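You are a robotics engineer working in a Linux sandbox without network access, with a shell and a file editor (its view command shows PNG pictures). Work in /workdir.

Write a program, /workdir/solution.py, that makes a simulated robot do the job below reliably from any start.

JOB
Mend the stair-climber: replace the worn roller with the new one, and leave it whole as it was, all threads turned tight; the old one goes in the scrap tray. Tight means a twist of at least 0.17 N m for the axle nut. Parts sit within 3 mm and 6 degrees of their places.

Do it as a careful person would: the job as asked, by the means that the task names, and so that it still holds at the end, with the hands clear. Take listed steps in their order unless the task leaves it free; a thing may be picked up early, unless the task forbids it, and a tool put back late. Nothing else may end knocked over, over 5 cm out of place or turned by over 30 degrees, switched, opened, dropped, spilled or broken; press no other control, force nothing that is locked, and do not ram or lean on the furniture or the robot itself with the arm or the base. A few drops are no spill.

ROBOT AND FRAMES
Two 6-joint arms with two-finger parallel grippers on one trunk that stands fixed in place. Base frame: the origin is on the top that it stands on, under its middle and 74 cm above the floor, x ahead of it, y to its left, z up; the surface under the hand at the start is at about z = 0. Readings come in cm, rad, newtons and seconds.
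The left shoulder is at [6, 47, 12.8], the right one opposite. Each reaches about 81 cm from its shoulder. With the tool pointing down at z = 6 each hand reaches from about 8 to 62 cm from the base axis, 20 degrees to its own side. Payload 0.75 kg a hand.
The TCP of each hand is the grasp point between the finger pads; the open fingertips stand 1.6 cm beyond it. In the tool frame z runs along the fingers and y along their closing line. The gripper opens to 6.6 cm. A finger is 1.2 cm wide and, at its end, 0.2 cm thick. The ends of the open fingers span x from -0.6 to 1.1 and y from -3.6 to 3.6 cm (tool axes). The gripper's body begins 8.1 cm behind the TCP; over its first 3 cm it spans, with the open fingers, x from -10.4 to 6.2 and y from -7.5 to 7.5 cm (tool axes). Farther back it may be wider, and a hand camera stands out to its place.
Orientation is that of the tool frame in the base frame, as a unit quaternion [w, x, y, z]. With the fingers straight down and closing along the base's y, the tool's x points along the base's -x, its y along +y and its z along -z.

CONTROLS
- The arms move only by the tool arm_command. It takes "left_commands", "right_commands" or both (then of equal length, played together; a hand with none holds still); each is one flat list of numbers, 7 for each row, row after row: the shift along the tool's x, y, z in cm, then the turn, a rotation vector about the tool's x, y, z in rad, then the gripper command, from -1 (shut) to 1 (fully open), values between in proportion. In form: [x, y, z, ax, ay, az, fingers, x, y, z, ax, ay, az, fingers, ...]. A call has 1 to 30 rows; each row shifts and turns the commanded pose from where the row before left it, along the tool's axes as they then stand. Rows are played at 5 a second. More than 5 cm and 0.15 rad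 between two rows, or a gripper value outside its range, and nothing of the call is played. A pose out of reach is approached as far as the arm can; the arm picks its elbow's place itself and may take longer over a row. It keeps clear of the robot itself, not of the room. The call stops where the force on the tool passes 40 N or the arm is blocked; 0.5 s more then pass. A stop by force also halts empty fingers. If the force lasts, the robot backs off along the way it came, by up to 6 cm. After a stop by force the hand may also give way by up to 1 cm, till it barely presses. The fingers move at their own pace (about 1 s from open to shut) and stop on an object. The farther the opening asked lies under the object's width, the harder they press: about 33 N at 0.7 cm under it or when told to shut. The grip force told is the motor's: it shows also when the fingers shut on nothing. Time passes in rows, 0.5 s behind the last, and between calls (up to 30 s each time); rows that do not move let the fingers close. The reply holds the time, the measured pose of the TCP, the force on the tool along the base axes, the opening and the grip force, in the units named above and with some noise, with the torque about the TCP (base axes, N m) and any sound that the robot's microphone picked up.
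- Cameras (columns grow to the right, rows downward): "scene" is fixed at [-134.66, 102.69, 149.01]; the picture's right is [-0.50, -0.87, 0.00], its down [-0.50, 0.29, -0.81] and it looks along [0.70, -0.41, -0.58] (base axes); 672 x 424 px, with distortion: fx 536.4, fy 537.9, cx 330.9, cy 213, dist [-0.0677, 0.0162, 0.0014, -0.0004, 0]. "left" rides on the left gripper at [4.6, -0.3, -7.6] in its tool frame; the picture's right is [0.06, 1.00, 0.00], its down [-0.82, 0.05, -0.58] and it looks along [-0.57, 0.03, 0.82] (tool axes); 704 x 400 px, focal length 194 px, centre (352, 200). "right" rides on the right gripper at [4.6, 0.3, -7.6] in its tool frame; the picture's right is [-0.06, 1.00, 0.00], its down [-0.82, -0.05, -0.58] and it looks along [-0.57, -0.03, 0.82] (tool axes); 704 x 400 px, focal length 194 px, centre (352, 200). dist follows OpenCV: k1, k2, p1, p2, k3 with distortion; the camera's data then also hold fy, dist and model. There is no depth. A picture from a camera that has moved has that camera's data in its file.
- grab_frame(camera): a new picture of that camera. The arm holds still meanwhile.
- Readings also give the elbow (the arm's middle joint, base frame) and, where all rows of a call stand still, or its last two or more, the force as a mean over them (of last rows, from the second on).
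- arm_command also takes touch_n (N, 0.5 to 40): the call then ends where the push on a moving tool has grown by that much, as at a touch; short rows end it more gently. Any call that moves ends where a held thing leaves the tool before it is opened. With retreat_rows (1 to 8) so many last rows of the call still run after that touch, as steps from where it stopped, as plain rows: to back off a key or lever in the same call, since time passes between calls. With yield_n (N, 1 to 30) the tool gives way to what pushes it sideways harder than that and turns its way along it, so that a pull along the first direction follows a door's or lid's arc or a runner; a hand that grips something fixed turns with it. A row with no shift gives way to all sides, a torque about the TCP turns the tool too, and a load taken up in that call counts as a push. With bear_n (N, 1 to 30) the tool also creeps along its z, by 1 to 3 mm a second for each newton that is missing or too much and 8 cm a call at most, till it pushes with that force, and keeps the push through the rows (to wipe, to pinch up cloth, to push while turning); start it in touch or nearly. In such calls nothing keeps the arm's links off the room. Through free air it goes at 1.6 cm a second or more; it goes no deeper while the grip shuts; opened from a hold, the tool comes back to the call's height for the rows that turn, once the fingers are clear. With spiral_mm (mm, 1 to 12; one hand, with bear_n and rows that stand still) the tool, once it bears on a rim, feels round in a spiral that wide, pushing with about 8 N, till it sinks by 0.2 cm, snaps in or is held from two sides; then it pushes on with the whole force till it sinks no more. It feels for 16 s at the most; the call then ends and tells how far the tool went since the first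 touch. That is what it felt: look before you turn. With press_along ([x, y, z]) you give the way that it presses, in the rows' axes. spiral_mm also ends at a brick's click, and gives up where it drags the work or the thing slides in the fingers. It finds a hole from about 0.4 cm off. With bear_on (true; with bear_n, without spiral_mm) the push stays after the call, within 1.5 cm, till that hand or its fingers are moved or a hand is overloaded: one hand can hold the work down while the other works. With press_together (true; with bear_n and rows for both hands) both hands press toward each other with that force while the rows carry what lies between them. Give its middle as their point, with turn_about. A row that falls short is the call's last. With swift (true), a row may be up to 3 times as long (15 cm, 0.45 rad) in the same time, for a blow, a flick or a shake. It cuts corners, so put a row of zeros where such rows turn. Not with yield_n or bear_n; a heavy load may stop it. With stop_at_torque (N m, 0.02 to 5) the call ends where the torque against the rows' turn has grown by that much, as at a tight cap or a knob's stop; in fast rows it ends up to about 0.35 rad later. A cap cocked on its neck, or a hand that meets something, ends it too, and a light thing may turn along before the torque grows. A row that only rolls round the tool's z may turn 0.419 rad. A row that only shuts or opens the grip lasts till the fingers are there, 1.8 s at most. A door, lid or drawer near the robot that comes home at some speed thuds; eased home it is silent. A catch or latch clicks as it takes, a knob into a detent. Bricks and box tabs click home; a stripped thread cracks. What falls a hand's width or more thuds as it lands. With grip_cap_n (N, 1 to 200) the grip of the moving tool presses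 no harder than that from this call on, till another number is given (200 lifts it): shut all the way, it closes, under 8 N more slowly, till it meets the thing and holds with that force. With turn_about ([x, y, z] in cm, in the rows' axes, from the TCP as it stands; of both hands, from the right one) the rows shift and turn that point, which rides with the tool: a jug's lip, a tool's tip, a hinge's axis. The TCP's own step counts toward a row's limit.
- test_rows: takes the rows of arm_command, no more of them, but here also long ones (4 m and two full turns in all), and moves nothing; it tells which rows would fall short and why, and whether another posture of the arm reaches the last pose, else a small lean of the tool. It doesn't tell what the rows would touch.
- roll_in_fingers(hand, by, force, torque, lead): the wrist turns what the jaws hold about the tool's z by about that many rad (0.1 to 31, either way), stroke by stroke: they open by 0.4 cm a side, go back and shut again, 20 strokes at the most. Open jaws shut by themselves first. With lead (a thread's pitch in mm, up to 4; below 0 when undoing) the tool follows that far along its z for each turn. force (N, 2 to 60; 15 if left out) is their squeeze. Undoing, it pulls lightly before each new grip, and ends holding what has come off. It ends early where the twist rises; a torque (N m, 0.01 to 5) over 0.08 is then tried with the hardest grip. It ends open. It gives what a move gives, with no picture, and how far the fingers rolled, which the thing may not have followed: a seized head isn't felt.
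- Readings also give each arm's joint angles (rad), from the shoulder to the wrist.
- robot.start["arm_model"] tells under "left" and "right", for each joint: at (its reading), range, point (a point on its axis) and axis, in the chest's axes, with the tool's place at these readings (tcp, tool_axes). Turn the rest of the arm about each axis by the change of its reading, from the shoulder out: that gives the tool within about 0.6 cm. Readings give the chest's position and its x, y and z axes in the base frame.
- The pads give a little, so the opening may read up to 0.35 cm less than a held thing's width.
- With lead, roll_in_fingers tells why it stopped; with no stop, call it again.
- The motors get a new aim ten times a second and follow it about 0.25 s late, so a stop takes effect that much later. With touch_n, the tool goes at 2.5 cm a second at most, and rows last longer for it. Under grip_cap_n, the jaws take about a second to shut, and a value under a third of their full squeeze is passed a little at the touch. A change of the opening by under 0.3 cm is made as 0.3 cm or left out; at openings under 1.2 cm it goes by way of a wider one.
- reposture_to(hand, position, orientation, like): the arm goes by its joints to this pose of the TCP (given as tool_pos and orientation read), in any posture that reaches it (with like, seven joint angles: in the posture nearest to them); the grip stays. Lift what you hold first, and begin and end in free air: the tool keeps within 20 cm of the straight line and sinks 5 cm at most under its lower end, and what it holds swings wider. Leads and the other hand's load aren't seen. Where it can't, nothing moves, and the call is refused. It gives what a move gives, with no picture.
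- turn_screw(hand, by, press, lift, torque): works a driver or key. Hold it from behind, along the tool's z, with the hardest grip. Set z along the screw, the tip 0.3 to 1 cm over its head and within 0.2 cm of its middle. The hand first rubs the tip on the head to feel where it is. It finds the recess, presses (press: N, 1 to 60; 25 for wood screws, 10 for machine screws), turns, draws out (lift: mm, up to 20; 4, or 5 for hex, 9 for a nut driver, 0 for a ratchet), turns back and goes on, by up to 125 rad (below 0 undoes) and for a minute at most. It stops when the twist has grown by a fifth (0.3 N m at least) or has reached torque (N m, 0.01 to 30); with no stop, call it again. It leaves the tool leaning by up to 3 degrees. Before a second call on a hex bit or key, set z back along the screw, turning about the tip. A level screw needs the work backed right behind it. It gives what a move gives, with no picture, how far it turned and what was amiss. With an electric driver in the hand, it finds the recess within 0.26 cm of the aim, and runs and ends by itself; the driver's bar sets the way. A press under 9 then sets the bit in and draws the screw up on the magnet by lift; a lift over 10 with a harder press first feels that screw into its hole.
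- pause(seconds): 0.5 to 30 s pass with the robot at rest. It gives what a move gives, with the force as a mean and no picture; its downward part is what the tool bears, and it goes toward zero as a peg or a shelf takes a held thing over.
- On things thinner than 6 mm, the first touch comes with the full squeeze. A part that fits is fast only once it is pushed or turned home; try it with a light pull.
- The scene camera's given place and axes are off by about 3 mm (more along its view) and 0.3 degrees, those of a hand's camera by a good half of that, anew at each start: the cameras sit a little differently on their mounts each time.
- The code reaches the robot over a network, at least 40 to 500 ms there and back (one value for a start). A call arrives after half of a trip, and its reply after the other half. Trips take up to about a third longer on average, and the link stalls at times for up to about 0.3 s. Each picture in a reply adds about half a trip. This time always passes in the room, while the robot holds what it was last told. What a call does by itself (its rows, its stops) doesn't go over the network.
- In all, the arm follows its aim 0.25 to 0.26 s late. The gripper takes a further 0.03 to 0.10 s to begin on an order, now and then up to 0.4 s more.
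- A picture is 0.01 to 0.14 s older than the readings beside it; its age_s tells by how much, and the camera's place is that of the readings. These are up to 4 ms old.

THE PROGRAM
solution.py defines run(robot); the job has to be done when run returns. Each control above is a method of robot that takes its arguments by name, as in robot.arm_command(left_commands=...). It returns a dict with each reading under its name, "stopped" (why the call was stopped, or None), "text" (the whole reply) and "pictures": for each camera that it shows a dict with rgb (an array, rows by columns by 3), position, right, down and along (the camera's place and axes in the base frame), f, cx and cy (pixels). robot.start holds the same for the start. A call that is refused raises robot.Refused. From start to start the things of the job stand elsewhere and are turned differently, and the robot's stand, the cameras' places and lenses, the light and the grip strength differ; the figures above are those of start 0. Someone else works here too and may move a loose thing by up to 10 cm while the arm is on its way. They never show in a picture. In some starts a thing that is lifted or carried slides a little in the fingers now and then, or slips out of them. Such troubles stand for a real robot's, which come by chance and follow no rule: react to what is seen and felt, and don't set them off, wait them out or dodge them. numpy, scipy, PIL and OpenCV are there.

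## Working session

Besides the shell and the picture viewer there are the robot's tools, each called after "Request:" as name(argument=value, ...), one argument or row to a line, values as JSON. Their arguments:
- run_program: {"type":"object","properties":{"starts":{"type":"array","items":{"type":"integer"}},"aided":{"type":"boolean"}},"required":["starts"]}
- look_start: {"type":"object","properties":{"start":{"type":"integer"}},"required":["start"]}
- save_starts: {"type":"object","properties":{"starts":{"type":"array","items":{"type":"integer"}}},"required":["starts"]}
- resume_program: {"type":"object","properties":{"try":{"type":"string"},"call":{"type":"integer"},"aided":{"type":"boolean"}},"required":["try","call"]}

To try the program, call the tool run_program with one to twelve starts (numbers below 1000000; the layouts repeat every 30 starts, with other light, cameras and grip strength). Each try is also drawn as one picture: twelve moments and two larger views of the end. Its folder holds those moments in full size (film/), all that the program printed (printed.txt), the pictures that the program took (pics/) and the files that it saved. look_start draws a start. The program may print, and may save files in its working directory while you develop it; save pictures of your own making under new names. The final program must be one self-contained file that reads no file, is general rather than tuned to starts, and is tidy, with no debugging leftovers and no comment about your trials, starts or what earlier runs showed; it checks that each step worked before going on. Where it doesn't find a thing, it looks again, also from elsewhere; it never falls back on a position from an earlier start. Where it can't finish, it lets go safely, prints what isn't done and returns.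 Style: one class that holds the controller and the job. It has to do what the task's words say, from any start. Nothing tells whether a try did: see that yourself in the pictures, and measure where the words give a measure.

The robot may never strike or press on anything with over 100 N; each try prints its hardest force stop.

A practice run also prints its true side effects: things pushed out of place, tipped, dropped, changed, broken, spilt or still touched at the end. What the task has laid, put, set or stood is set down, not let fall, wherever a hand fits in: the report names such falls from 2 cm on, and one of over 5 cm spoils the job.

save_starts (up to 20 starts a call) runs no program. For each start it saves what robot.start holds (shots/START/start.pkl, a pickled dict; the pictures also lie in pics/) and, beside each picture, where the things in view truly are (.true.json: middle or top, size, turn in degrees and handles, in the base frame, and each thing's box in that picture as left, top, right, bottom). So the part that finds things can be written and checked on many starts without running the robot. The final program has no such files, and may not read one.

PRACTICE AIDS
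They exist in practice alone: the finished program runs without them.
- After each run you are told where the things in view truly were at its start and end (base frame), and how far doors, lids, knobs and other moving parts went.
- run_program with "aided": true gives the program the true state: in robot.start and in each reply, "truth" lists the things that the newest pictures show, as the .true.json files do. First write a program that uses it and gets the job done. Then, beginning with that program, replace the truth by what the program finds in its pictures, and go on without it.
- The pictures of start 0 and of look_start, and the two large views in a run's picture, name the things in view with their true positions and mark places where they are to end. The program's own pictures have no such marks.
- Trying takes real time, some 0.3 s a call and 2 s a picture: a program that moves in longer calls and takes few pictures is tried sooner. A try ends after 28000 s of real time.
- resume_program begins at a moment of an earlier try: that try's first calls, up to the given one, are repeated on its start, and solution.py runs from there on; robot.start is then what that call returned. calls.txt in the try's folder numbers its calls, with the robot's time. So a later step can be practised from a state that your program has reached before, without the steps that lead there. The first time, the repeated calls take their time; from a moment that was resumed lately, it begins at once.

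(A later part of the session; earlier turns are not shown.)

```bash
                return Data(pose=view.camera @ pose, shift=shift, share=0.0, count=0)
            edges = [self.find_edges(view, self.project(view, s), n, colour, reach) for colour, s, n, _ in found]
            offsets, strength = (np.concatenate([e[k] for e in edges]) for k in (0, 1))
            samples, normals, owner = (np.concatenate([f[k] for f in found]) for k in (1, 2, 3))
            hits = self.project(view, samples) + normals * offsets[:, None]
            own, rides = apply(inv(pose), samples), owner >= len(shapes)
            for k in range(6):
                points = apply(pose, own)
                miss = ((hits - self.project(view, points)) * normals).sum(1)
                slope = np.c_[normals, -(normals * points[:, :2]).sum(1) / points[:, 2]] * view.f / points[:, 2:]
                slope = slope @ pose[:3, :3]
                jacobian = np.c_[slope, np.cross(own, slope)]
                jacobian = np.c_[jacobian, jacobian[:, [0, 1, 5]] * rides[:, None]]
                weight = strength / (1 + (miss / max(0.7, reach * 0.6 ** k)) ** 2) ** 2
                drift = inv(prior) @ pose
                drift = np.r_[drift[:3, 3], turn_of(drift), shift[:2, 3], yaw_of(shift)]
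                step = np.linalg.solve((jacobian.T * weight) @ jacobian + stiffness,
                                       (jacobian.T * weight) @ miss - stiffness @ drift)
                nudge = frame((*step[6:8], 0), (0, 0, step[8]))
                pose, shift, own[rides] = pose @ frame(step[:3], step[3:6]), nudge @ shift, apply(nudge, own[rides])
        good = (abs(miss) < 1.0) & (strength > 0.2)
        return Data(pose=view.camera @ pose, shift=shift, share=good.mean(), count=int(good.sum()))

    def calibrate_mount(self, view):
        """Finds how the camera truly sits from the edges of the fingers."""
        lines = (((0.75, 0.23, 1.894), (1.531, 1.34, -1.5), 24), ((-0.288, 0.13, 1.894), (0.75, 0.13, 1.894), 7),
                 ((-1.302, 0.13, -4.0), (-0.288, 0.13, 1.894), 40))

        def drawn(x):
            mount = frame(x[:3]) @ self.given_mount @ frame(turn=x[3:])
            pixels, normals = [], []
            for side in (-1, 1):
                for a, b, count in lines:
                    points = (np.linspace(a, b, count + 4)[2:-2] + (0, view.width / 2, 0)) * (1, side, 1)
                    line = self.project(view, apply(inv(mount), points))
                    along = (line[-1] - line[0]) / np.linalg.norm(line[-1] - line[0])
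                    pixels.append(line)
                    normals.append(np.tile(side * along[::-1] * (1, -1), (count, 1)))
            return mount, np.vstack(pixels), np.vstack(normals)

        x, stiffness = np.zeros(6), np.diag(1 / np.array([0.17] * 3 + [0.003] * 3) ** 2)
        for reach in (14, 14, 10, 6, 3, 3, 2):
            _, pixels, normals = drawn(x)
            miss, strength = self.find_edges(view, pixels, normals, "dark", reach)
            weight = 2 * strength / (1 + (miss * 3 / reach) ** 2) ** 2
            jacobian = np.array([((drawn(x + d * 1e-3)[1] - pixels) * normals).sum(1) / 1e-3 for d in np.eye(6)]).T
            x = x + np.linalg.solve((jacobian.T * weight) @ jacobian + stiffness,
                                    (jacobian.T * weight) @ miss - stiffness @ x)
        self.mount = drawn(x)[0]
        view.camera = self.tool_pose() @ self.mount
        self.mask_fingers(view)
        return weight.mean() > 0.6

    # -------------------------------------------------------------------- shapes
    # A shape is a convex cloud of points, the colour of its outline (None: not looked for) and whether it
    # hides what is behind it.

    @staticmethod
    def shapes(name):
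        kind = kind_of(name)
        if kind == "tray":
            corners = box((1 - TRAY.length, TRAY.length - 1), (1 - TRAY.width, TRAY.width - 1), (0,))
            return [(np.vstack([lathe([(1, 0), (1, TRAY.height)], c, 12) for c in corners]), "red", True)]
        if kind in ("roller", "worn"):
            tyre = lathe([(2.59, 0), (2.78, 0.47), (2.78, 1.53), (2.59, 2.0)])
            bore = (lathe([(0.63, 2.0)]), "any", False)
            if kind == "worn":
                return [(tyre, "any", True), bore]
            return [(tyre, "orange", True), (lathe([(1.93, 1.9)]), "-orange", False), bore]
        if kind == "nut":
            return [(lathe([(1.18, 0.3), (1.18, 1.55), (1.13, 1.6)]), "yellow", True),
                    (lathe([(0.31, 1.6)], sides=20), "-yellow", False)]
        if kind == "cap":
            return [(lathe([(1.4, 0), (1.4, 1.43), (1.03, 1.7), (0.3, 1.8)]), "red", True)]
        if kind in ("collar", "spacer"):
            part = PARTS[kind]
            return [(lathe([(part.radius, 0), (part.radius, 1.0)]), part.colour, True),
                    (lathe([(0.68, 1.0)]), "any", False)]
        arms = [np.vstack([lathe([(1.31, 0), (1.31, 0.5)], centre) for centre in (axle, (0, 0))]) for axle in AXLES]
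        return [(lathe([(1.95, 0.02), (1.95, 0.5)]), None, True), (lathe([(1.66, 0.5), (1.66, 1.5)]), "any", True),
                (lathe([(0.68, 1.5)]), "any", False), *((arm, "blue", True) for arm in arms)]

    def seat(self, name):
        """A part's place in the frame of the climber's stand."""
        kind = kind_of(name)
        if kind in ("cap", "collar"):
            return frame((0, 0, PARTS[kind].seat))
        centre = (0, 0) if kind == "plate" else AXLES[self.worn if kind == name else int(name[-1])]
        return self.star @ frame((*centre, PARTS[kind].seat))

    def climber(self):
        """The shapes of the stand, and of the star with what is on it now."""
        stand = [(box((-5.43, 5.43), (-5.43, 5.43), (0, 0.68)), "blue", True)]
        star = [(lathe([(1.2, 3.6), (1.2, 6.7)]), "any", True)]
        if "cap" not in self.mounted:
            foot = 9.21 if "collar" in self.mounted else 8.21 if "plate" in self.mounted else 6.71
            stand.append((lathe([(0.58, foot), (0.58, 10.0), (0.43, 10.15)]), "any", True))
        names = sorted(self.mounted)
        for k, axle in enumerate(AXLES):
            star.append((np.vstack([lathe([(1.3, 3.0), (1.3, 3.55)], c) for c in (axle, (0, 0))]), "any", True))
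            if k != self.worn:
                names += [f"roller{k}", f"spacer{k}"]
            elif not self.mounted & {"worn", "roller"}:
                star += [(lathe([(0.93, 3.6), (0.93, 3.7)], axle), "-blue", True),
                         (lathe([(0.6, 3.71), (0.6, 6.6)], axle), "any", True)]
            elif "spacer" not in self.mounted:
                star.append((lathe([(0.6, 5.71), (0.6, 6.6)], axle), "any", True))
            if f"nut{k}" not in self.mounted:
                foot = 7.21 if "plate" in self.mounted else 6.71
                star.append((lathe([(0.3, foot), (0.3, 7.72), (0.22, 7.8)], axle), "any", True))
        star = placed(self.star, star)
        for name in names:
            shapes = placed(self.seat(name), self.shapes(name))
            if kind_of(name) in ("plate", "collar", "spacer"):      # these have play of their own
                shapes = [(cloud, None, solid) for cloud, _, solid in shapes]
            (stand if name == "cap" else star).extend(shapes)
        return stand, star

    # ------------------------------------------------------------ finding things

    def sight(self, view, reaches=(6, 4, 2, 2), learn=False, guess=None):
        """Corrects the hand's pose by where the climber is seen; tells whether it was."""
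        stand, star = self.climber()
        fit = self.fit(view, stand, self.site if guess is None else guess, [1, 1, 1, 0.1, 0.1, 0.1], reaches, star)
        if fit.share < 0.45 or fit.count < 70:
            return False
        camera = inv(fit.pose) @ view.camera
        if learn and fit.count > 150:
            self.sightings.append((view.q, camera @ inv(self.mount)))
            self.learn_errors()
        view.camera, self.star = self.site @ camera, fit.shift @ self.star
        self.fix = view.camera @ inv(self.mount) @ inv(self.modelled(view.q, self.errors)[0])
        return True

    def learn_errors(self):
        """Fits the arm's errors and the climber's place to all sightings."""
        spread = np.r_[[0.05] * 6, 0.02, 0.02, 3, 3, 0.1]

        def misses(x):
            site = self.site @ frame((*x[8:10], 0), (0, 0, x[10]))
            gaps = [gap(site @ seen, self.modelled(q, x[:8])[0]) for q, seen in self.sightings]
            return np.r_[(np.array(gaps) / ([0.08] * 3 + [0.005] * 3)).ravel(), x / spread], site

        x = np.r_[self.errors, 0, 0, 0]
        for _ in range(2):
            miss = misses(x)[0]
            jacobian = np.array([(misses(x + d * 1e-4)[0] - miss) / 1e-4 for d in np.eye(11)]).T
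            x -= np.linalg.lstsq(jacobian, miss, rcond=None)[0]
        self.errors, self.site = x[:8], misses(x)[1]

    def find_climber(self, view):
        """Tries each red spot as the cap, with the nuts and rollers at every turn around it."""
        alike = {c: cv2.blur(likeness(c, view.image), (3, 3)) for c in ("red", "yellow", "orange", "blue")}
        red = ((alike["red"] > 0.5) & (view.mask == 0)).astype(np.uint8)
        _, _, sizes, centres = cv2.connectedComponentsWithStats(red)
        corners = box((-4.6, 4.6), (-4.6, 4.6), (0.68,))
        nuts = [lathe([(0.7, 8.8)], axle, 6) for axle in AXLES]
        tyres = [lathe([(2.4, 5.6)], axle, 12) for axle in AXLES]

        def share(colour, points):
            values, seen = self.sample(view, alike[colour], points)
            return (values * seen).mean()

        guesses, eye = [], view.camera[:3, 3]
        for size, centre in zip(sizes[1:, 4], centres[1:]):
            ray = view.camera[:3, :3] @ (*(centre - view.centre) / view.f, 1)
            depth = (10.4 - eye[2]) / min(ray[2], -0.05)
            if not 0.3 < size / (np.pi * (1.4 * view.f / depth) ** 2) < 3:
                continue
            for yaw in np.radians(np.arange(-180, 180, 6)):
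                site = frame((eye + depth * ray) * (1, 1, 0), (0, 0, yaw))
                orange = [share("orange", apply(site, tyre)) for tyre in tyres]
                score = (sum(share("yellow", apply(site, nut)) for nut in nuts) + sum(orange) - 2 * min(orange)
                         + share("blue", apply(site, corners)))
                guesses.append((score, site, int(np.argmin(orange))))
        best = None
        for score, site, self.worn in sorted(guesses, key=lambda guess: -guess[0])[:8]:
            fit = self.fit(view, sum(self.climber(), []), site, [1, 1, 1, 0.1, 0.1, 0.1], (8, 5, 3, 2))
            if score > 1.5 and fit.share > 0.55 and (best is None or fit.count > best[0].count):
                best = fit, site, self.worn
        if best is None:
            return False
        fit, self.site, self.worn = best
        self.sightings = []
        return self.sight(view, (3, 2), learn=True, guess=fit.pose)

    def votes(self, views, colour, height):
        """For each cell of the table, how many views see it, and how many of them in this colour."""
        sightings = hits = 0
        for view in views:
            alike, seen = self.sample(view, cv2.blur(likeness(colour, view.image), (3, 3)), TABLE + (0, 0, height))
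            seen &= apart(TABLE, view.camera[:3, 3]) < 1.6 * view.camera[2, 3]
            sightings, hits = sightings + seen, hits + (seen & (alike > 0.5))
        return sightings, hits

    def map_table(self, views):
        """Notes where the table is bare. What stands elsewhere is taken to be tall."""
        sightings, hits = self.votes(views, "wood", 0)
        self.bare = ndimage.binary_opening(hits > 0.25 * sightings, disc(3))

    def raise_walls(self):
        small = (apart(TABLE, self.site[:3, 3]) < 9.5) | (apart(TABLE, (0, 0)) < 7) | self.on_tray(TABLE, 1.5)
        depth = ndimage.distance_transform_edt(~ndimage.binary_closing(self.bare | small, disc(3))) * CELL
        cells = np.dstack([TABLE[..., :2], np.where(depth > 3.5, 40, 2.7 * depth)])
        mast = [lathe([(r, z)], (-0.15 * z, 0), 16) for r, z in ((5, 4), (3.3, 10), (1.7, 14), (1.7, 19), (1.7, 40))]
        self.walls = np.vstack([cells[::2, ::2][((depth > 0) & (depth < 6))[::2, ::2]], *mast])

    def on_tray(self, points, margin):
        points = abs(apply(inv(self.tray), points))
        return (points[..., 0] < TRAY.length + margin) & (points[..., 1] < TRAY.width + margin)

    def find_tray(self, views):
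        sightings, hits = self.votes(views, "red", 1.5)
        patches, count = ndimage.label(ndimage.binary_opening(hits > 0.4 * sightings, disc(2)))
        for k in range(1, count + 1):
            cells = TABLE[patches == k]
            centre, sides, turn = cv2.minAreaRect(cells[:, :2].astype(np.float32))
            if max(sides) < 12 or min(sides) < 8:
                continue
            guess = frame((*centre, 0), (0, 0, np.radians(turn + 90 * (sides[1] > sides[0]))))
            fits = [self.fit_tray(view, guess) for view in views]
            fit = max(fits, key=lambda fit: fit.count * (fit.share > 0.5))
            if fit.share > 0.5 and fit.count > 40:
                self.tray = fit.pose
                return True
        return False

    def fit_tray(self, view, guess):
        return self.fit(view, self.shapes("tray"), guess, [2, 2, 0.15, 0.005, 0.005, 0.2], (16, 10, 6, 3, 2))

    def fit_loose(self, view, name, guess):
        """The pose of a part that lies about there, or None."""
        fit = self.fit(view, self.shapes(name), guess, [1, 1, 0.12, 0.01, 0.01, 0.15], (12, 8, 4, 2, 2))
        if fit.share < 0.55 or fit.count < 12 or abs(fit.pose[2, 3] - guess[2, 3]) > 0.5:
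            return None
        return frame(fit.pose[:3, 3], (0, 0, yaw_of(fit.pose)))

    def search(self, view, name, floor=0.0):
        """Looks for a part all over the picture; gives the poses of what fits, the clearest first."""
        part = PARTS[kind_of(name)]
        cells = np.dstack([cv2.resize(TABLE[..., k], None, fx=2, fy=2) for k in range(3)])
        alike, seen = self.sample(view, likeness(part.colour, view.image), cells + (0, 0, floor + 0.8 * part.height))
        steps = np.arange(-20, 21) * CELL / 2
        radii = np.hypot(steps, steps[:, None])
        inner = (radii > 0.7 * part.radius) & (radii < 0.95 * part.radius)
        outer = (radii > 1.2 * part.radius + 0.3) & (radii < 1.2 * part.radius + 1)
        score = cv2.filter2D((alike * seen).astype(np.float32), -1, inner / inner.sum() - outer / outer.sum())
        peaks = (score == ndimage.maximum_filter(score, 9)) & (score > 0.15)
        yaw, found = yaw_of(self.loose.get(name, np.eye(4))), []
        for point in cells[peaks][np.argsort(-score[peaks])][:25]:
            around = abs(apart(TABLE, point) - part.radius - 1.5) < CELL
            if apart(point, self.site[:3, 3]) < 6 or not (floor or self.bare[around].mean() > 0.45):
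                continue
            for turn in (0, 0.35, -0.35, 0.7, -0.7, 1.05) if name == "plate" else (0,):
                pose = self.fit_loose(view, name, frame(point + (0, 0, floor), (0, 0, yaw + turn)))
                if pose is not None:
                    found.append(pose)
                    break
        return [pose for pose in found if all(apart(pose[:3, 3], other[:3, 3]) > 1.5
                                              for key, other in self.loose.items() if key != name)]

    def locate(self, name):
        """Looks for a part on the table from above where it last was, and then from all around."""
        last = self.loose.get(name)
        near = [] if last is None else [(last[:3, 3] + (0, 0, 20), turn) for turn in (0, 2.2, -2.2)]
        poses = [downward(point, self.bearing(point) + turn) for point, turn in near]
        poses += [downward(*lookout) for lookout in LOOKOUTS]
        self.jaws(OPEN)
        for pose in poses:
            if self.reaches(pose) and self.room(pose, OPEN, self.walls) > 1:
                self.travel(pose)
                found = self.search(self.snap(), name)
                if found:
                    self.loose[name] = found[0]
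                    return
        raise RuntimeError(f"the {name} is not to be seen")

    def look(self, learn=False):
        """Looks at the held part and at the climber beyond it."""
        view = self.snap()
        if self.held:
            self.look_in_hand(view)
        if not self.sight(view, learn=learn) and not self.sight(view, (12, 8, 4, 2, 2)):
            raise RuntimeError("the climber does not look as it should")
        return view

    def look_in_hand(self, view):
        shapes, tool = self.shapes(self.held.name), view.camera @ inv(self.mount)
        prior = tool @ self.held.pose
        fit = self.fit(view, shapes, prior, [0.3, 0.3, 0.1, 0.02, 0.02, 0.05])
        if fit.share < 0.6 or np.linalg.norm(gap(fit.pose, prior)[:3]) > 0.2:
            again = self.fit(view, shapes, prior, [0.5, 0.5, 0.4, 0.1, 0.1, 0.1], (14, 10, 6, 4, 2, 2))
            fit = again if again.share > fit.share + 0.05 else fit
        if fit.share < 0.4 or not self.gripping():
            raise RuntimeError(f"the {self.held.name} is not in the fingers as it was")
        self.held.pose = inv(tool) @ fit.pose
        for cloud, _, solid in shapes:
            if solid:
                self.cover(view, view.mask, apply(inv(view.camera) @ fit.pose, cloud), 5)

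    def gripping(self):
        return abs(self.width() + 0.1 - 2 * PARTS[kind_of(self.held.name)].radius) < 0.35

    def is_seated(self, view, name):
        seat = self.site @ self.seat(name)
        fit = self.fit(view, self.shapes(name), seat, [0.2, 0.2, 0.3, 0.03, 0.03, 0.03])
        miss = inv(seat) @ fit.pose
        return fit.share > 0.45 and np.linalg.norm(miss[:3, 3]) < 0.28 and miss[2, 2] > np.cos(0.1)

    # ---------------------------------------------------------------------- room

    @staticmethod
    def room(pose, opening, obstacles):
        """The hand's least distance from obstacles, each given by a point on its top."""
        fingers = [(x, side * (opening / 2 + y), z) for side in (-1, 1) for x, y, z in
                   ((0.2, 0.2, 1.7), (0.2, 0.6, 0.3), (1.2, 0.9, -1), (-1, 0.9, -1), (1.8, 1.4, -2.8),
                    (-1.6, 1.4, -2.8), (2.2, 2, -4.5), (-2.2, 2, -4.5), (2.3, 2.2, -6.5), (-2.3, 2.2, -6.5))]
        body = [box((-2, 0, 2), np.linspace(-7.5, 7.5, 9), (-8.1,)), box((4, 6.2), (-1, 1), (-7.3,)),
                box(np.linspace(-10.4, -4, 5), (-2.8, -1, 1, 2.8), (-8.5,))]
        near = obstacles[apart(obstacles, pose[:3, 3]) < 18]
        between = apply(pose, np.vstack([fingers, *body]))[:, None] - near
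        between[..., 2] = np.maximum(between[..., 2], 0)
        return np.sqrt((between ** 2).sum(-1).min(initial=100))

    def obstacles(self, but=None):
        x, y = TRAY.length, TRAY.width
        rim = np.vstack([box(np.linspace(-x, x, 18), (-y, y), (TRAY.height,)),
                         box((-x, x), np.linspace(-y, y, 13), (TRAY.height,))])
        shapes = placed(self.site, sum(self.climber(), []))
        for name, pose in self.loose.items():
            shapes += placed(pose, self.shapes(name)) if name != but else []
        return np.vstack([self.walls, apply(self.tray, rim), *(cloud[::3] for cloud, _, _ in shapes)])

    def choose_yaw(self, point, opening, obstacles, wish=None):
        """The yaw nearest the wish with room for the hand at this point, and that room."""
        wish = self.bearing(point) if wish is None else wish
        choices = []
        for turn in np.radians(np.arange(-180, 180, 15)):
            if abs(wrap(wish + turn - self.bearing(point))) < 2.7:
                room = self.room(downward(point, wish + turn), opening, obstacles)
                choices.append((min(room, 2) - 0.1 * abs(turn), wish + turn, room))
        return max(choices)[1:]

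    def choose_place(self, name):
        """A bare place on the table near the climber for setting a part down, and the hand's yaw there."""
        def size(other):
            return 6.5 if other == "plate" else PARTS[kind_of(other)].radius

        part = PARTS[kind_of(name)]
        taken = [(pose[:3, 3], size(other)) for other, pose in self.loose.items() if other != name]
        if name != "plate" and "plate" in self.mounted and self.plate_place is not None:
            taken.append((self.plate_place, size("plate")))
        free = ndimage.distance_transform_edt(self.bare & ~self.on_tray(TABLE, 0)) * CELL
        reach, away = apart(TABLE, self.chain.points[0]), apart(TABLE, self.site[:3, 3])
        margin = np.min([free - size(name) - 1.5, away - size(name) - 10.5, reach - 19, 52 - reach,
                         TABLE[..., 0] - size(name) + 1,
                         *(apart(TABLE, point) - radius - size(name) - 2.3 for point, radius in taken)], axis=0)
        cost = away + 0.5 * np.maximum(TABLE[..., 1] - self.site[1, 3], 0) - 3 * np.minimum(margin, 1.5)
        obstacles = self.obstacles(but=name)
        for point in TABLE[margin > 0][np.argsort(cost[margin > 0])][:900:3]:
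            grip = point + (0, 0, part.hold + TIP)
            yaw, room = self.choose_yaw(grip, 2 * part.radius + 1.5, obstacles)
            if room > 1.8 and self.reaches(downward(grip, yaw)):
                return point, yaw
        raise RuntimeError(f"there is no room for the {name}")

    def stroke_range(self, point):
        """The longest range of the wrist in which the hand can turn at this point."""
        angles = np.arange(-2.85, 2.9, 0.15)
        clear = [self.room(downward(point, self.bearing(point) - a), 3.4, self.walls) > 2 for a in angles]
        runs, count = ndimage.label(clear)
        if not count:
            raise RuntimeError("there is no room to turn the nut")
        best = angles[runs == 1 + np.argmax(np.bincount(runs)[1:])]
        return best[0], best[-1]

    # -------------------------------------------------------------------- survey

    def survey(self):
        """Finds the climber, learns the arm's errors around it and maps the table."""
        self.move(downward((24, 47, 26), 0))
        self.use_arm("right")
        for lookout in LOOKOUTS:
            self.travel(downward(*lookout))
            view = self.snap()
            if self.calibrate_mount(view) and self.find_climber(view):
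                self.travel(downward(self.site[:3, 3] + (0, 0, 19), 1.3))
                views = [view, self.snap()]
                if self.find_climber(views[-1]):
                    break
        else:
            raise RuntimeError("the climber is not to be seen")
        hub = self.site[:3, 3]
        near = [(hub + (0, 0, SAFE), 2.2), (hub + (0, -6, SAFE), 1.3), (hub + (0, 0, SAFE), 0.35)]
        for point, yaw in near + [LOOKOUTS[k] for k in (3, 1, 4, 2)]:
            self.travel(downward(point, yaw))
            views.append(self.snap())
            self.sight(views[-1], (10, 7, 4, 2, 2), learn=True)
        if len(self.sightings) < 4:
            raise RuntimeError("the climber was not seen well enough")
        for view in views:
            view.camera = self.modelled(view.q, self.errors)[0] @ self.mount
        self.map_table(views)
        if not self.find_tray(views):
            self.locate_tray()
        self.raise_walls()
        found = [pose for view in views[::-1] for pose in self.search(view, "roller")]
        if found:
            self.loose["roller"] = found[0]
        else:
            self.locate("roller")
        self.bare |= apart(TABLE, self.loose["roller"][:3, 3]) < 4.5
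        self.raise_walls()
        self.plate_place = self.choose_place("plate")[0]

    def locate_tray(self):
        views = []
        for point, yaw in (LOOKOUTS[3], ((13, 4, 19), 1.4), ((20, 2, 19), 2.2), *LOOKOUTS[:3]):
            self.travel(downward(point, yaw))
            views.append(self.snap())
            if self.held:
                self.look_in_hand(views[-1])
            if self.find_tray(views):
                return
        raise RuntimeError("the tray is not to be seen")

    # ------------------------------------------------------------------ handling

    @staticmethod
    def grasp(name, pose, yaw):
        """The tool's pose for holding a part that is at this pose."""
        forward = 0 if kind_of(name) == "nut" else 0.1
        return downward(pose[:3, 3] + (0, 0, PARTS[kind_of(name)].hold + TIP), yaw) @ frame((-forward, 0, 0))

    def straddle(self, name, pose, yaw, find):
        """Brings the open fingers down around a part; find looks at it and tells its pose."""
        part = PARTS[kind_of(name)]
        self.jaws(2 * part.radius + 1.5)
        self.travel(raised(self.grasp(name, pose, yaw), max(part.height, 1.6) + 0.8))
        pose = find(pose, True)
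        self.glide(self.grasp(name, pose, yaw))
        pose = find(pose, False)
        self.settle(self.grasp(name, pose, yaw), 0.08 if kind_of(name) == "nut" else 0.15)
        if np.linalg.norm(gap(self.grasp(name, pose, yaw), self.tool_pose())[:3]) > 0.4:
            raise RuntimeError(f"the fingers did not get around the {name}")
        return pose

    def grip(self, name, pose):
        self.jaws(0)
        if name != "plate":
            pose = frame(pose[:3, 3], (0, 0, yaw_of(self.tool_pose())))
        self.held = Data(name=name, pose=inv(self.tool_pose()) @ pose)
        self.held.pose[1, 3] = 0
        if not self.gripping():
            self.let_go()
            raise RuntimeError(f"the fingers missed the {name}")

    def let_go(self):
        self.relax()
        self.jaws(2 * PARTS[kind_of(self.held.name)].radius + 1.2)
        self.held = None

    def seat_yaw(self, name):
        """The hand's yaw for a part on the climber: beside the shaft the fingers close across the star's arm."""
        point = (self.site @ self.seat(name))[:3, 3] + (0, 0, 2)
        if name in ("cap", "collar", "plate"):
            return self.choose_yaw(point, 5, self.walls)[0]
        inward = np.arctan2(*(self.site[:3, 3] - point)[1::-1])
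        return min((inward, inward + np.pi), key=lambda yaw: abs(wrap(yaw - self.bearing(point))))

    def height_over_seat(self):
        return (inv(self.site @ self.seat(self.held.name)) @ self.tool_pose() @ self.held.pose)[2, 3]

    def unmount(self, name):
        """Takes a part off the climber."""
        def find(_, learn):
            self.look(learn)
            return self.site @ self.seat(name)

        seat = self.site @ self.seat(name)
        if kind_of(name) == "nut":
            low, high = self.stroke_range(self.grasp(name, seat, 0)[:3, 3])
            yaw = self.bearing(seat[:3, 3]) - np.clip(0, low, high)
            self.unscrew(name, self.straddle(name, raised(seat, 0.15), yaw, lambda *a: raised(find(*a), 0.15)), low, high)
        else:
            self.grip(name, self.straddle(name, seat, self.seat_yaw(name), find))
        if name == "cap":
            self.pull_cap()
        self.mounted.remove(name)
        self.loose[name] = frame(seat[:3, 3] * (1, 1, 0), (0, 0, yaw_of(seat)))
        part = PARTS[kind_of(name)]
        self.rise(part.pin + part.hold + TIP + 1.5, pace=0.6)
        self.look()

    def pull_cap(self):
        start, height = self.command.copy(), self.tool_pose()[2, 3]
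        for force in range(4, 36, 3):
            self.play([start - self.push(force)])
            if self.tool_pose()[2, 3] > height + 0.25:
                return
        self.let_go()
        raise RuntimeError("the cap does not come off")

    def stroke(self, start, end, **options):
        """Takes a new grip on the nut and turns it from one angle of the wrist to another."""
        self.jaws(3.4)
        self.roll(start)
        self.jaws(0)
        if abs(self.width() - 2.3) > 0.3:
            raise RuntimeError("the fingers missed the nut")
        self.roll(end, **options)

    def unscrew(self, name, seat, low, high):
        """Undoes a nut so that it comes free in the middle of a stroke, and lifts it a little."""
        sweep = high - low
        count = int(np.ceil(THREAD / sweep - 0.5))
        for _ in range(count):
            self.stroke(high, high - (THREAD - sweep / 2) / count)
            if apply(inv(seat) @ self.tool_pose(), (0, 0, TIP))[2] < 0.3:
                self.jaws(3.4)
                self.heave(0.25)
                self.relax()
        self.mounted.remove(name)
        try:
            for _ in range(8):
                self.stroke(high, low)
                self.grip(name, raised(seat, 0.45))
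                self.heave(0.6)
                self.look()
                if self.height_over_seat() > 0.8:
                    return
                self.let_go()
            raise RuntimeError("the nut does not come off")
        finally:
            self.mounted.add(name)

    def pick(self, name):
        """Takes a part from the table."""
        def find(pose, _):
            view = self.snap()
            pose = self.fit_loose(view, name, pose)
            if pose is None:
                raise LookupError
            self.loose[name] = pose
            return pose

        part = PARTS[kind_of(name)]
        for _ in range(4):
            pose = self.loose[name]
            wish = self.seat_yaw(name) + yaw_of(pose) - yaw_of(self.site) if name == "plate" else None
            yaw, room = self.choose_yaw(self.grasp(name, pose, 0)[:3, 3], min(2 * part.radius + 1.5, OPEN),
                                        self.obstacles(but=name), wish)
            try:
                self.grip(name, self.straddle(name, pose, yaw, find))
                self.rise(7, pace=1.0)
                self.look_in_hand(self.snap())
                return
            except LookupError:
                self.locate(name)
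        raise RuntimeError(f"the {name} is not where it was seen")

    def park(self):
        """Sets the held part down on the table."""
        name = self.held.name
        part = PARTS[kind_of(name)]
        for _ in range(4):
            point, yaw = self.choose_place(name)
            goal = downward(point + (0, 0, part.hold + TIP), yaw)
            self.travel(raised(goal, 5))
            view = self.snap()
            self.look_in_hand(view)
            alike, seen = self.sample(view, np.maximum(likeness("wood", view.image), view.image.min(-1) > 200), TABLE)
            taken = ndimage.binary_opening(seen & (alike < 0.5), disc(1))
            taken &= apart(TABLE, point) < (6.5 if name == "plate" else part.radius + 1)
            if taken.sum() < 6:
                break
            self.bare &= ~ndimage.binary_dilation(taken, disc(2))
        self.glide(raised(goal, self.held.pose[2, 3] - part.hold - TIP + 0.45))
        if not self.touch_down(1.5):
            raise RuntimeError("the table was not felt")
        pose = self.tool_pose() @ self.held.pose
        self.loose[name] = frame(pose[:3, 3], (0, 0, yaw_of(pose)))
        self.let_go()
        self.rise(part.height + TIP + 2.5, pace=1.0)
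        if self.fit_loose(self.snap(), name, self.loose[name]) is None:
            raise RuntimeError(f"the {name} does not stand where it was put")

    def tray_poses(self):
        """Poses over the tray and in it for the held roller. The hand leans outward as far as reach demands."""
        obstacles, choices = self.obstacles(but="worn"), []
        places = apply(self.tray, box(np.linspace(-4.6, 4.6, 9), (-1.5, 0, 1.5), (0,)))
        tyre = apply(self.held.pose, self.shapes("worn")[0][0])
        for lean in np.radians([0, 10, 20, 28, 35, 40, 45]):
            for place in places:
                goal = downward(place, self.bearing(place)) @ frame(turn=(0, -lean, 0))
                goal[:3, 3] += place - apply(goal, tyre).mean(0)
                goal = raised(goal, TRAY.floor - apply(goal, tyre)[:, 2].min())
                back = downward(place, self.bearing(place))[:3, 0] * lean
                poses = [frame(back * share + (0, 0, rise)) @ goal
                         for share, rise in ((8, SAFE - goal[2, 3]), (2, 4.5), (0, 0))]
                room = min(self.room(pose, 6.2, obstacles) for pose in poses)
                if room > 0.6 and all(self.reaches(pose) for pose in poses):
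                    choices.append((min(room, 1.5) - 1.2 * lean - 0.02 * apart(place, self.tray[:3, 3]), poses))
            if choices and max(choice[0] for choice in choices) > 1.3 - 1.2 * lean:
                break
        if not choices:
            raise RuntimeError("the tray is out of reach")
        return max(choices, key=lambda choice: choice[0])[1]

    def scrap(self):
        """Lays the held roller in the tray."""
        for _ in range(4):
            high, over, goal = self.tray_poses()
            self.travel(high)
            self.move(over, rest=2)
            view = self.snap()
            self.look_in_hand(view)
            fit = self.fit_tray(view, self.tray)
            moved = apart(fit.pose[:3, 3], self.tray[:3, 3])
            if fit.share > 0.45 and moved < 1:
                break
            self.move(high)
            self.locate_tray()
        else:
            raise RuntimeError("the tray is not where it was seen")
        self.glide(frame((*gap(fit.pose, self.tray)[:2], 0.6)) @ goal)
        self.touch_down(1.5)
        self.loose["worn"] = frame((self.tool_pose() @ self.held.pose)[:3, 3] * (1, 1, 0))
        self.relax()
        self.jaws(6.2)
        self.held = None
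        self.move(over, high, pace=1.5)

    def in_tray(self):
        """Looks whether the worn roller lies in the tray."""
        self.jaws(OPEN)
        for point, yaw in (((13, 4, 19), self.bearing(self.tray[:3, 3])), LOOKOUTS[3], ((20, 2, 19), 2.2)):
            self.travel(downward(point, yaw))
            view = self.snap()
            self.find_tray([view])
            grey, seen = self.sample(view, likeness("grey", view.image), TABLE + (0, 0, TRAY.floor + 2))
            if (ndimage.binary_opening(seen & (grey > 0.5), disc(2)) & self.on_tray(TABLE, -0.5)).sum() * CELL ** 2 > 10:
                return True
        return False

    def over_seat(self, height, yaw):
        """The tool's pose that holds the part level at this height over its seat."""
        seat = raised(self.site @ self.seat(self.held.name), height)
        if self.held.name != "plate":
            seat = frame(seat[:3, 3], (0, 0, yaw_of(downward((0, 0, 0), yaw) @ self.held.pose)))
        return seat @ inv(self.held.pose)

    def line_up(self, yaw):
        """Brings the held part over its pin and down to just above the edge that it has to pass."""
        part = PARTS[kind_of(self.held.name)]
        self.travel(self.over_seat(part.pin - part.seat + 1.3, yaw))
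        self.look(learn=True)
        for edge in sorted({part.pin, part.edge}, reverse=True):
            self.glide(self.over_seat(edge - part.seat + 0.3, yaw))
            for _ in range(3):
                self.look()
                goal = self.over_seat(self.height_over_seat(), yaw)
                if np.hypot(*self.offset(goal)[0][:2]) < (0.08 if edge == part.edge else 0.2):
                    break
                self.settle(goal, 0.05)

    def feel_around(self, radius):
        """Circles with the wrist while the part bears on an edge; tells whether it dropped in."""
        centre, height = self.command.copy(), self.tool_pose()[2, 3]
        jacobian = self.offset(self.tool_pose())[1]
        for half in (0, np.pi):
            commands = []
            for a in half + np.arange(1, 7) * np.pi / 6:
                step = np.zeros(6)
                step[3:] = (radius * np.sin(a) / jacobian[1, 3], radius * np.cos(a) / jacobian[0, 4],
                            0.12 * radius * np.sin(3 * a))
                commands.append(centre + step)
            self.play(commands, rest=0)
            if self.tool_pose()[2, 3] < height - 0.2:
                break
        self.play([centre])
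        self.way[3:] = 0
        return self.tool_pose()[2, 3] < height - 0.15

    def sink(self, yaw, depth):
        """Slides the held part down its pin to this height over the seat; tells whether it got there."""
        radius = 0.15
        for _ in range(30):
            height = self.height_over_seat()
            if height < depth + 0.12:
                return True
            if self.heave(-0.5) > -0.15:
                if height < depth + 0.25:
                    return True
                radius += 0.1
                if radius > 0.8:
                    return False
                if not self.feel_around(radius):
                    continue
            radius = 0.15
            if self.height_over_seat() > depth + 0.8 and self.tool_pose()[2, 2] > -np.cos(0.015):
                self.move(self.over_seat(self.height_over_seat() - 0.4, yaw), pace=0.4, rest=0, free=False)
        return False

    def slide_on(self, name):
        yaw = self.seat_yaw(name)
        self.line_up(yaw)
        if name == "cap":
            self.press_cap(yaw)
        elif not self.sink(yaw, 0):
            raise RuntimeError(f"the {name} does not go on")
        else:
            self.touch_down(0.4)

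    def press_cap(self, yaw):
        if not self.sink(yaw, 0.3):
            raise RuntimeError("the cap does not go on")
        start = self.command.copy()
        for force in range(3, 30, 3):
            self.play([start + self.push(force)])
            if "click" in self.reading["text"]:
                return
        raise RuntimeError("the cap does not click")

    def twist(self):
        return self.reading[self.hand + "_torque"][2]

    def screw_on(self, name):
        """Sets the held nut on its stud and turns it till it is tight."""
        point = self.over_seat(0.6, 0)[:3, 3]
        low, high = self.stroke_range(point)
        self.line_up(self.bearing(point) - low)
        if not self.touch_down(0.8):
            raise RuntimeError("the stud was not felt")
        self.roll(high)
        self.look()
        miss = inv(self.site @ self.seat(name)) @ self.tool_pose() @ self.held.pose
        if np.hypot(*miss[:2, 3]) > 0.2:
            raise RuntimeError("the nut did not catch")
        self.let_go()
        self.mounted.add(name)
        turned, free = high - low, []
        while turned < THREAD - 4:
            sweep = min(high - low, THREAD - 3.9 - turned)
            self.stroke(low, low + sweep)
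            free.append(self.twist())
            turned += sweep
        snug = None
        while turned < THREAD + 25:
            if self.command[5] > high - 0.25:
                self.stroke(low, low + 0.1)
            step = 0.25 if snug is None else 0.08
            self.roll(self.command[5] + step)
            turned += step
            twist = self.twist() - np.median(free)
            if twist < 0.1:
                snug = None
                free.append(self.twist())
            elif snug is None:
                snug = turned
            if twist > TWIST or (snug and turned > snug + 0.7 and twist > 0.2):
                self.relax()
                self.jaws(3.6)
                return
        raise RuntimeError("the nut does not get tight")

    # ----------------------------------------------------------------------- job

    def take_off(self, name):
        if name in self.mounted:
            self.unmount(name)
        elif not self.held:
            if name == "worn" and self.in_tray():
                return
            self.locate(name)
            if name != "worn":
                return
            self.pick(name)
        if name != "worn":
            self.park()
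            return
        self.scrap()
        if not self.in_tray():
            raise RuntimeError("the worn roller is not in the tray")

    def put_on(self, name):
        if not self.held:
            self.pick(name)
        if kind_of(name) == "nut":
            self.screw_on(name)
        else:
            self.slide_on(name)
            self.let_go()
            self.mounted.add(name)
        del self.loose[name]
        self.rise(max(PARTS[kind_of(name)].seat + 5.5, 11), pace=1.0)
        if not self.is_seated(self.look(), name):
            raise RuntimeError(f"the {name} is not in its place")

    def mend(self):
        self.survey()
        for name in TAKE_OFF:
            self.take_off(name)
        for name in PUT_ON:
            self.put_on(name)
        self.travel(downward(*LOOKOUTS[0]))


def run(robot):
    Mender(robot).mend()
E
cat > dev/wrap.py <<'E'


# ======================= development harness (not part of the final program)
import pickle as _pk, time as _time, os as _os, traceback as _tb, sys as _sys
np.set_printoptions(suppress=True, linewidth=200, precision=2)
rad = np.radians
class _Rec:
    def __init__(s, robot):
        s._r = robot; s.start = robot.start; s.Refused = robot.Refused; s.n = 0; s.log = open('log.txt', 'w'); s.raw = open('raw.txt', 'w'); s.truth = robot.start.get('truth'); s.t0 = _time.time(); s.m = None; s.clock = robot.start['clock']
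    def say(s, *a): print(f'[{s.n}]', *a, file=s.log, flush=True)
    def __getattr__(s, name):
        def call(**kw):
            r = getattr(s._r, name)(**kw); s.n += 1
            if r.get('truth'): s.truth = r['truth']
            if name not in ('grab_frame',):
                s.clock = r.get('clock', s.clock)
                known = ('clock', 'left', 'right', 'chest', 'head')
                extra = [l for l in r['text'].split('\n') if not l.startswith(known)]
                if extra or r['stopped'] or name != 'arm_command': s.say('  !', name, {k: v for k, v in kw.items() if 'commands' not in k}, extra)
            return r
        return call
def say(*a): REC.say(*a)
def truth(name): return [(t['centre'], t['yaw'], t['tilt']) for t in (REC.truth or []) if name in t['name'] and 'centre' in t]
def _state(m): return {k: v for k, v in vars(m).items() if k not in ('robot', 'reading')}
def _line(m):
    p = m.tool_pose(); r = m.reading; h = m.hand; s = p if m.site is None else inv(m.site) @ p
    t = f"tip {apply(s, (0, 0, TIP))} ax {np.degrees(s[:2, 2]).round(1)} j6 {m.q[5]:.2f} lag {np.round((m.command - m.q) * 1e3).astype(int)} F {r[h + '_wrist_force']} Tz {r[h + '_torque'][2]} w {r[h + '_width']}"
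    if m.held:
        q = inv(m.site @ m.seat(m.held.name)) @ p @ m.held.pose
        if np.hypot(*q[:2, 3]) < 2: t += f" PART {(q[:3, 3] * 10).round(1)} {np.degrees(q[:2, 2]).round(1)}" + (f" yaw {np.degrees(yaw_of(q)):.1f}" if m.held.name == 'plate' else '')
    return t
def _short(x):
    if isinstance(x, np.ndarray): return str(x[:3, 3]) if x.shape == (4, 4) else str(x) if x.size < 7 else '..'
    if isinstance(x, (float, np.floating)): return f'{x:.2f}'
    if isinstance(x, (list, tuple)): return '(' + ','.join(_short(v) for v in x[:4]) + ')'
    if isinstance(x, (str, int, bool, np.bool_)) or x is None: return str(x)
    return '_'
def harness(robot):
    global REC
    REC = _Rec(robot); _os.makedirs('v', exist_ok=True)
    snap0, send0, fit0 = Mender.snap, Mender.send, Mender.fit
    def snap(self):
        v = snap0(self); d = dict(vars(v)); d['image'] = None; d['mask'] = None
        cv2.imwrite(f'v/{REC.n:04d}.png', v.image.astype('u1')[..., ::-1])
        st = _state(self); st.pop('sightings'); st.pop('walls'); st['bare'] = None if self.bare is None else np.packbits(self.bare)
        _pk.dump(dict(view=d, state=st, truth=REC.truth), open(f'v/{REC.n:04d}.pkl', 'wb'))
        return v
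    def send(self, rows, **o):
        try: return send0(self, rows, **o)
        finally:
            f = _sys._getframe(1); names = []
            while f and len(names) < 4:
                if f.f_code.co_name not in ('play', 'traced'): names.append(f.f_code.co_name)
                f = f.f_back
            print(f'[{REC.n}] {REC.clock}', '<'.join(names[:3]), _line(self), file=REC.raw, flush=True)
    def fit(self, view, shapes, prior, *a, **k):
        f = fit0(self, view, shapes, prior, *a, **k); who = _sys._getframe(1).f_code.co_name
        if _sys._getframe(2).f_code.co_name != 'search' and who not in ('find_climber',):
            g = gap(f.pose, prior); print(f'[{REC.n}]    fit {who} {f.share:.2f} {f.count} d {(g[:3] * 10).round(1)} {np.degrees(g[3:]).round(1)}', file=REC.raw, flush=True)
        return f
    Mender.snap, Mender.send, Mender.fit = snap, send, fit
    def trace(name, state):
        f0 = getattr(Mender, name)
        def traced(self, *a, **k):
            try: r = f0(self, *a, **k)
            except Exception as e:
                say('  X', name, _short(a), repr(e)[:150]); raise
            if name == 'look_in_hand': say('  held', self.held.name, (self.held.pose[:3, 3] * 10).round(1), np.degrees(self.held.pose[:2, 2]).round(1))
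            else: say(name, _short(a), '->', _short(r), _line(self) if state else '')
            if name in ('survey', 'take_off', 'put_on'): save_state(self, name + (a[0] if a else ''))
            return r
        setattr(Mender, name, traced)
    for name in TRACE.split():
        if hasattr(Mender, name.rstrip('*')): trace(name.rstrip('*'), name.endswith('*'))
    return REC
TRACE = '''survey take_off put_on find_climber find_tray locate locate_tray choose_place stroke_range straddle* grip* unscrew* pull_cap* look_in_hand
 scrap in_tray tray_poses line_up* feel_around* sink* press_cap* screw_on* is_seated touch_down* recover tighten* search_climber'''
def save_state(m, tag):
    _pk.dump((REC.n, _state(m)), open(f'state_{tag}.pkl', 'wb')); say('STATE', tag, 'real', round(_time.time() - REC.t0), 'clock', m.reading['clock'])
def load_state(robot, path):
    m = Mender(robot) if 'arm_model' in robot.start and 'left' in robot.start.get('pictures', {}) else Mender.__new__(Mender)
    n, d = _pk.load(open(path, 'rb')); vars(m).update(d); m.robot = robot; m.reading = robot.start; REC.n = n
    return m
_run0 = run
def run(robot):
    _run0(harness(robot))
E
cat > dev/off.py <<'E'
import sys,pickle,glob,numpy as np,cv2
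sys.path.insert(0,'/workdir/dev')
from main import *
np.set_printoptions(suppress=True,linewidth=200,precision=2)
def state(run,tag):
    m=Mender.__new__(Mender); vars(m).update(pickle.load(open(f'/workdir/runs/{run}/state_{tag}.pkl','rb'))[1]); return m
def load(run,n):
    d=pickle.load(open(f'/workdir/runs/{run}/v/{n:04d}.pkl','rb')); v=Data(**d['view'])
    v.image=cv2.imread(f'/workdir/runs/{run}/v/{n:04d}.png')[...,::-1].astype('f4').copy()
    m=Mender.__new__(Mender)
    if 'state' in d:
        vars(m).update(d['state']); m.sightings=[]
        if m.bare is not None: m.bare=np.unpackbits(m.bare)[:TABLE[...,0].size].reshape(TABLE.shape[:2])>0
    else: m.mount=d['mount']; m.site=d['site']; m.mounted=d['mounted']; m.worn=d['worn']; m.star=np.eye(4); m.held=None; m.loose={}
    m.mask_fingers(v); return m,v,d
def edges(m,v,shapes,pose):
    P=[];G=[]
    for c,s,n,_ in m.visible(v,shapes,inv(v.camera)@pose):
        p=m.project(v,s); o,w=m.find_edges(v,p,n,c,2); P.append(p); G.append((abs(o)<1)&(w>0.2))
    if not P: return []
    P=np.vstack(P); G=np.concatenate(G); return [(P[G],(0,255,0)),(P[~G],(255,0,255))]
def show(v,pts,box=None,sc=4):
    if box is None:
        P=np.vstack([p for p,c in pts]); c=(P.min(0)+P.max(0))/2; box=(int(np.clip(c[0]-65,0,574)),int(np.clip(c[1]-65,0,270)),130,130)
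    x,y,w,h=box; im=cv2.resize(v.image[y:y+h,x:x+w].astype('u1')[...,::-1],None,fx=sc,fy=sc,interpolation=cv2.INTER_CUBIC)
    for P,col in pts:
        for u,t in P: cv2.circle(im,(int(round((u-x+0.5)*sc-0.5)),int(round((t-y+0.5)*sc-0.5))),1,col,-1)
    return im
def grid(ims,cols,out='/workdir/m.png'):
    ims=list(ims)+[ims[0]*0]*(-len(ims)%cols); cv2.imwrite(out,np.vstack([np.hstack(ims[k:k+cols]) for k in range(0,len(ims),cols)]))
def topview(m,marks=(),sc=3):
    im=np.where(m.bare[...,None],np.array([120,170,200]),np.array([60,60,60])).astype('u1')[::-1,::-1]; im=cv2.resize(im,None,fx=sc,fy=sc,interpolation=0)
    def px(p): return int((41.75-p[1])*2*sc),int((51.75-p[0])*2*sc)
    for p in m.obstacles(): cv2.circle(im,px(p),1,(0,0,255) if p[2]>12 else (255,100,0),-1)
    for p,r,yaw in marks:
        cv2.circle(im,px(p),int(r*2*sc),(0,160,0),2)
        if yaw is not None: cv2.line(im,px(p),px(np.array(p[:2])+4*np.array([np.cos(yaw),np.sin(yaw)])),(0,0,0),1)
    return im
E
cat > dev/t9.py <<'E'
import sys,time; sys.path.insert(0,'/workdir/dev')
from off import *
L=pickle.load(open('/workdir/dev/layouts.pkl','rb')); ims=[]
class Rb: pass
for run in [f'016_start{s}' for s in (1,2,3,5,8,9,11)]+[f'017_start{s}' for s in (0,10,16,28)]:
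    s=int(run.split('start')[1]); _,st=pickle.load(open(f'/workdir/runs/{run}/state_cal.pkl','rb')); R=st['arms']['right']
    rb=Rb(); rb.start=pickle.load(open(f'/workdir/shots/{s}/start.pkl','rb')); m=Mender(rb); m.use_arm('right'); m.errors=R.errors; m.mount=R.mount; m.site=st['site']; m.worn=2
    views=[load(run,n)[1] for n in range(4,19,2)]
    for v in views: v.camera=m.modelled(v.q,m.errors)[0]@m.mount
    t=time.time(); m.map_table(views); ok=m.find_tray(views); off=m.site[:2,3]-np.array(L[s]['inner star plate']['centre'][:2])+(1.3,0)
    if not ok: print(s,'no tray'); continue
    m.raise_walls(); found=[p for v in views[::-1] for p in m.search(v,'roller')]
    print(s,'tray',m.tray[:2,3]-off-L[s]['scrap tray']['centre'][:2],round((np.degrees(yaw_of(m.tray))-L[s]['scrap tray']['yaw']+90)%180-90),'roller',len(found),np.abs(np.array([p[:2,3]-off-L[s]['roller']['centre'][:2] for p in found])).max(0) if found else None,round(time.time()-t,1),end=' ')
    if not found: print(); continue
    m.loose['roller']=found[0]; m.bare|=apart(TABLE,found[0][:3,3])<4.5; m.raise_walls(); t=time.time()
    m.plate_place=m.choose_place('plate')[0]; marks=[]
    for name in TAKE_OFF[:-1]:
        m.mounted.remove(name); p,y=m.choose_place(name); m.loose[name]=frame(p); marks.append((p,6.5 if name=='plate' else 1.4,y))
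    print(round(time.time()-t,1),[np.round(m.stroke_range((m.site@m.seat(f'nut{k}'))[:3,3]+(0,0,2.3)),1).tolist() for k in range(3)],end=' ')
    m.mounted.remove('worn'); m.held=Data(name='worn',pose=frame((0.1,0,2.1))@np.diag([-1.,1,-1,1])); t=time.time()
    try: P=m.tray_poses(); marks.append(((P[2]@m.held.pose)[:3,3],2.8,None)); print('lean',round(np.degrees(np.arccos(-P[2][2,2]))),round(m.room(P[2],6.2,m.obstacles()),1),round(time.time()-t,1),end=' ')
    except RuntimeError as e: print(e,end=' ')
    y,r=m.choose_yaw(found[0][:3,3]+(0,0,2.1),6.6,m.obstacles(but='roller')); print('pick room',round(r,1)); marks.append((found[0][:3,3],2.8,y))
    ims.append(topview(m,marks,2))
grid(ims,4)
E
python3 dev/t9.py
```

```text
1 tray [0.25 0.74] 0 roller 6 [ 3.02 25.33] 1.0 0.5 [[-2.8, 2.8], [-2.8, 2.8], [-2.8, 2.8]] lean 10 2.1 0.4 pick room 3.4
2 tray [0.86 0.91] -2 roller 8 [ 8.33 14.04] 0.9 0.3 [[-2.8, 2.8], [-2.8, 2.8], [-2.8, 2.8]] lean 0 2.2 0.2 pick room 2.3
3 tray [-0.25  0.46] 1 roller 8 [0.32 0.13] 0.8 2.0 [[-2.8, 2.8], [-1.1, 2.8], [-2.8, 2.8]] lean 20 2.0 0.6 pick room 2.1
5 tray [0.16 1.  ] 1 roller 7 [0.22 0.12] 1.4 0.3 [[-2.8, 0.3], [-2.8, 2.8], [-2.8, 2.8]] lean 10 1.9 0.4 pick room 2.1Traceback (most recent call last):
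  File "/workdir/dev/t9.py", line 13, in <module>
    print(s,'tray',m.tray[:2,3]-off-L[s]['scrap tray']['centre'][:2],round((np.degrees(yaw_of(m.tray))-L[s]['scrap tray']['yaw']+90)%180-90),'roller',len(found),np.abs(np.array([p[:2,3]-off-L[s]['roller']['centre'][:2] for p in found])).max(0) if found else None,round(time.time()-t,1),end=' ')
                                    ~~~~^^^^^^^^^^^^^^
KeyError: 'scrap tray'
```

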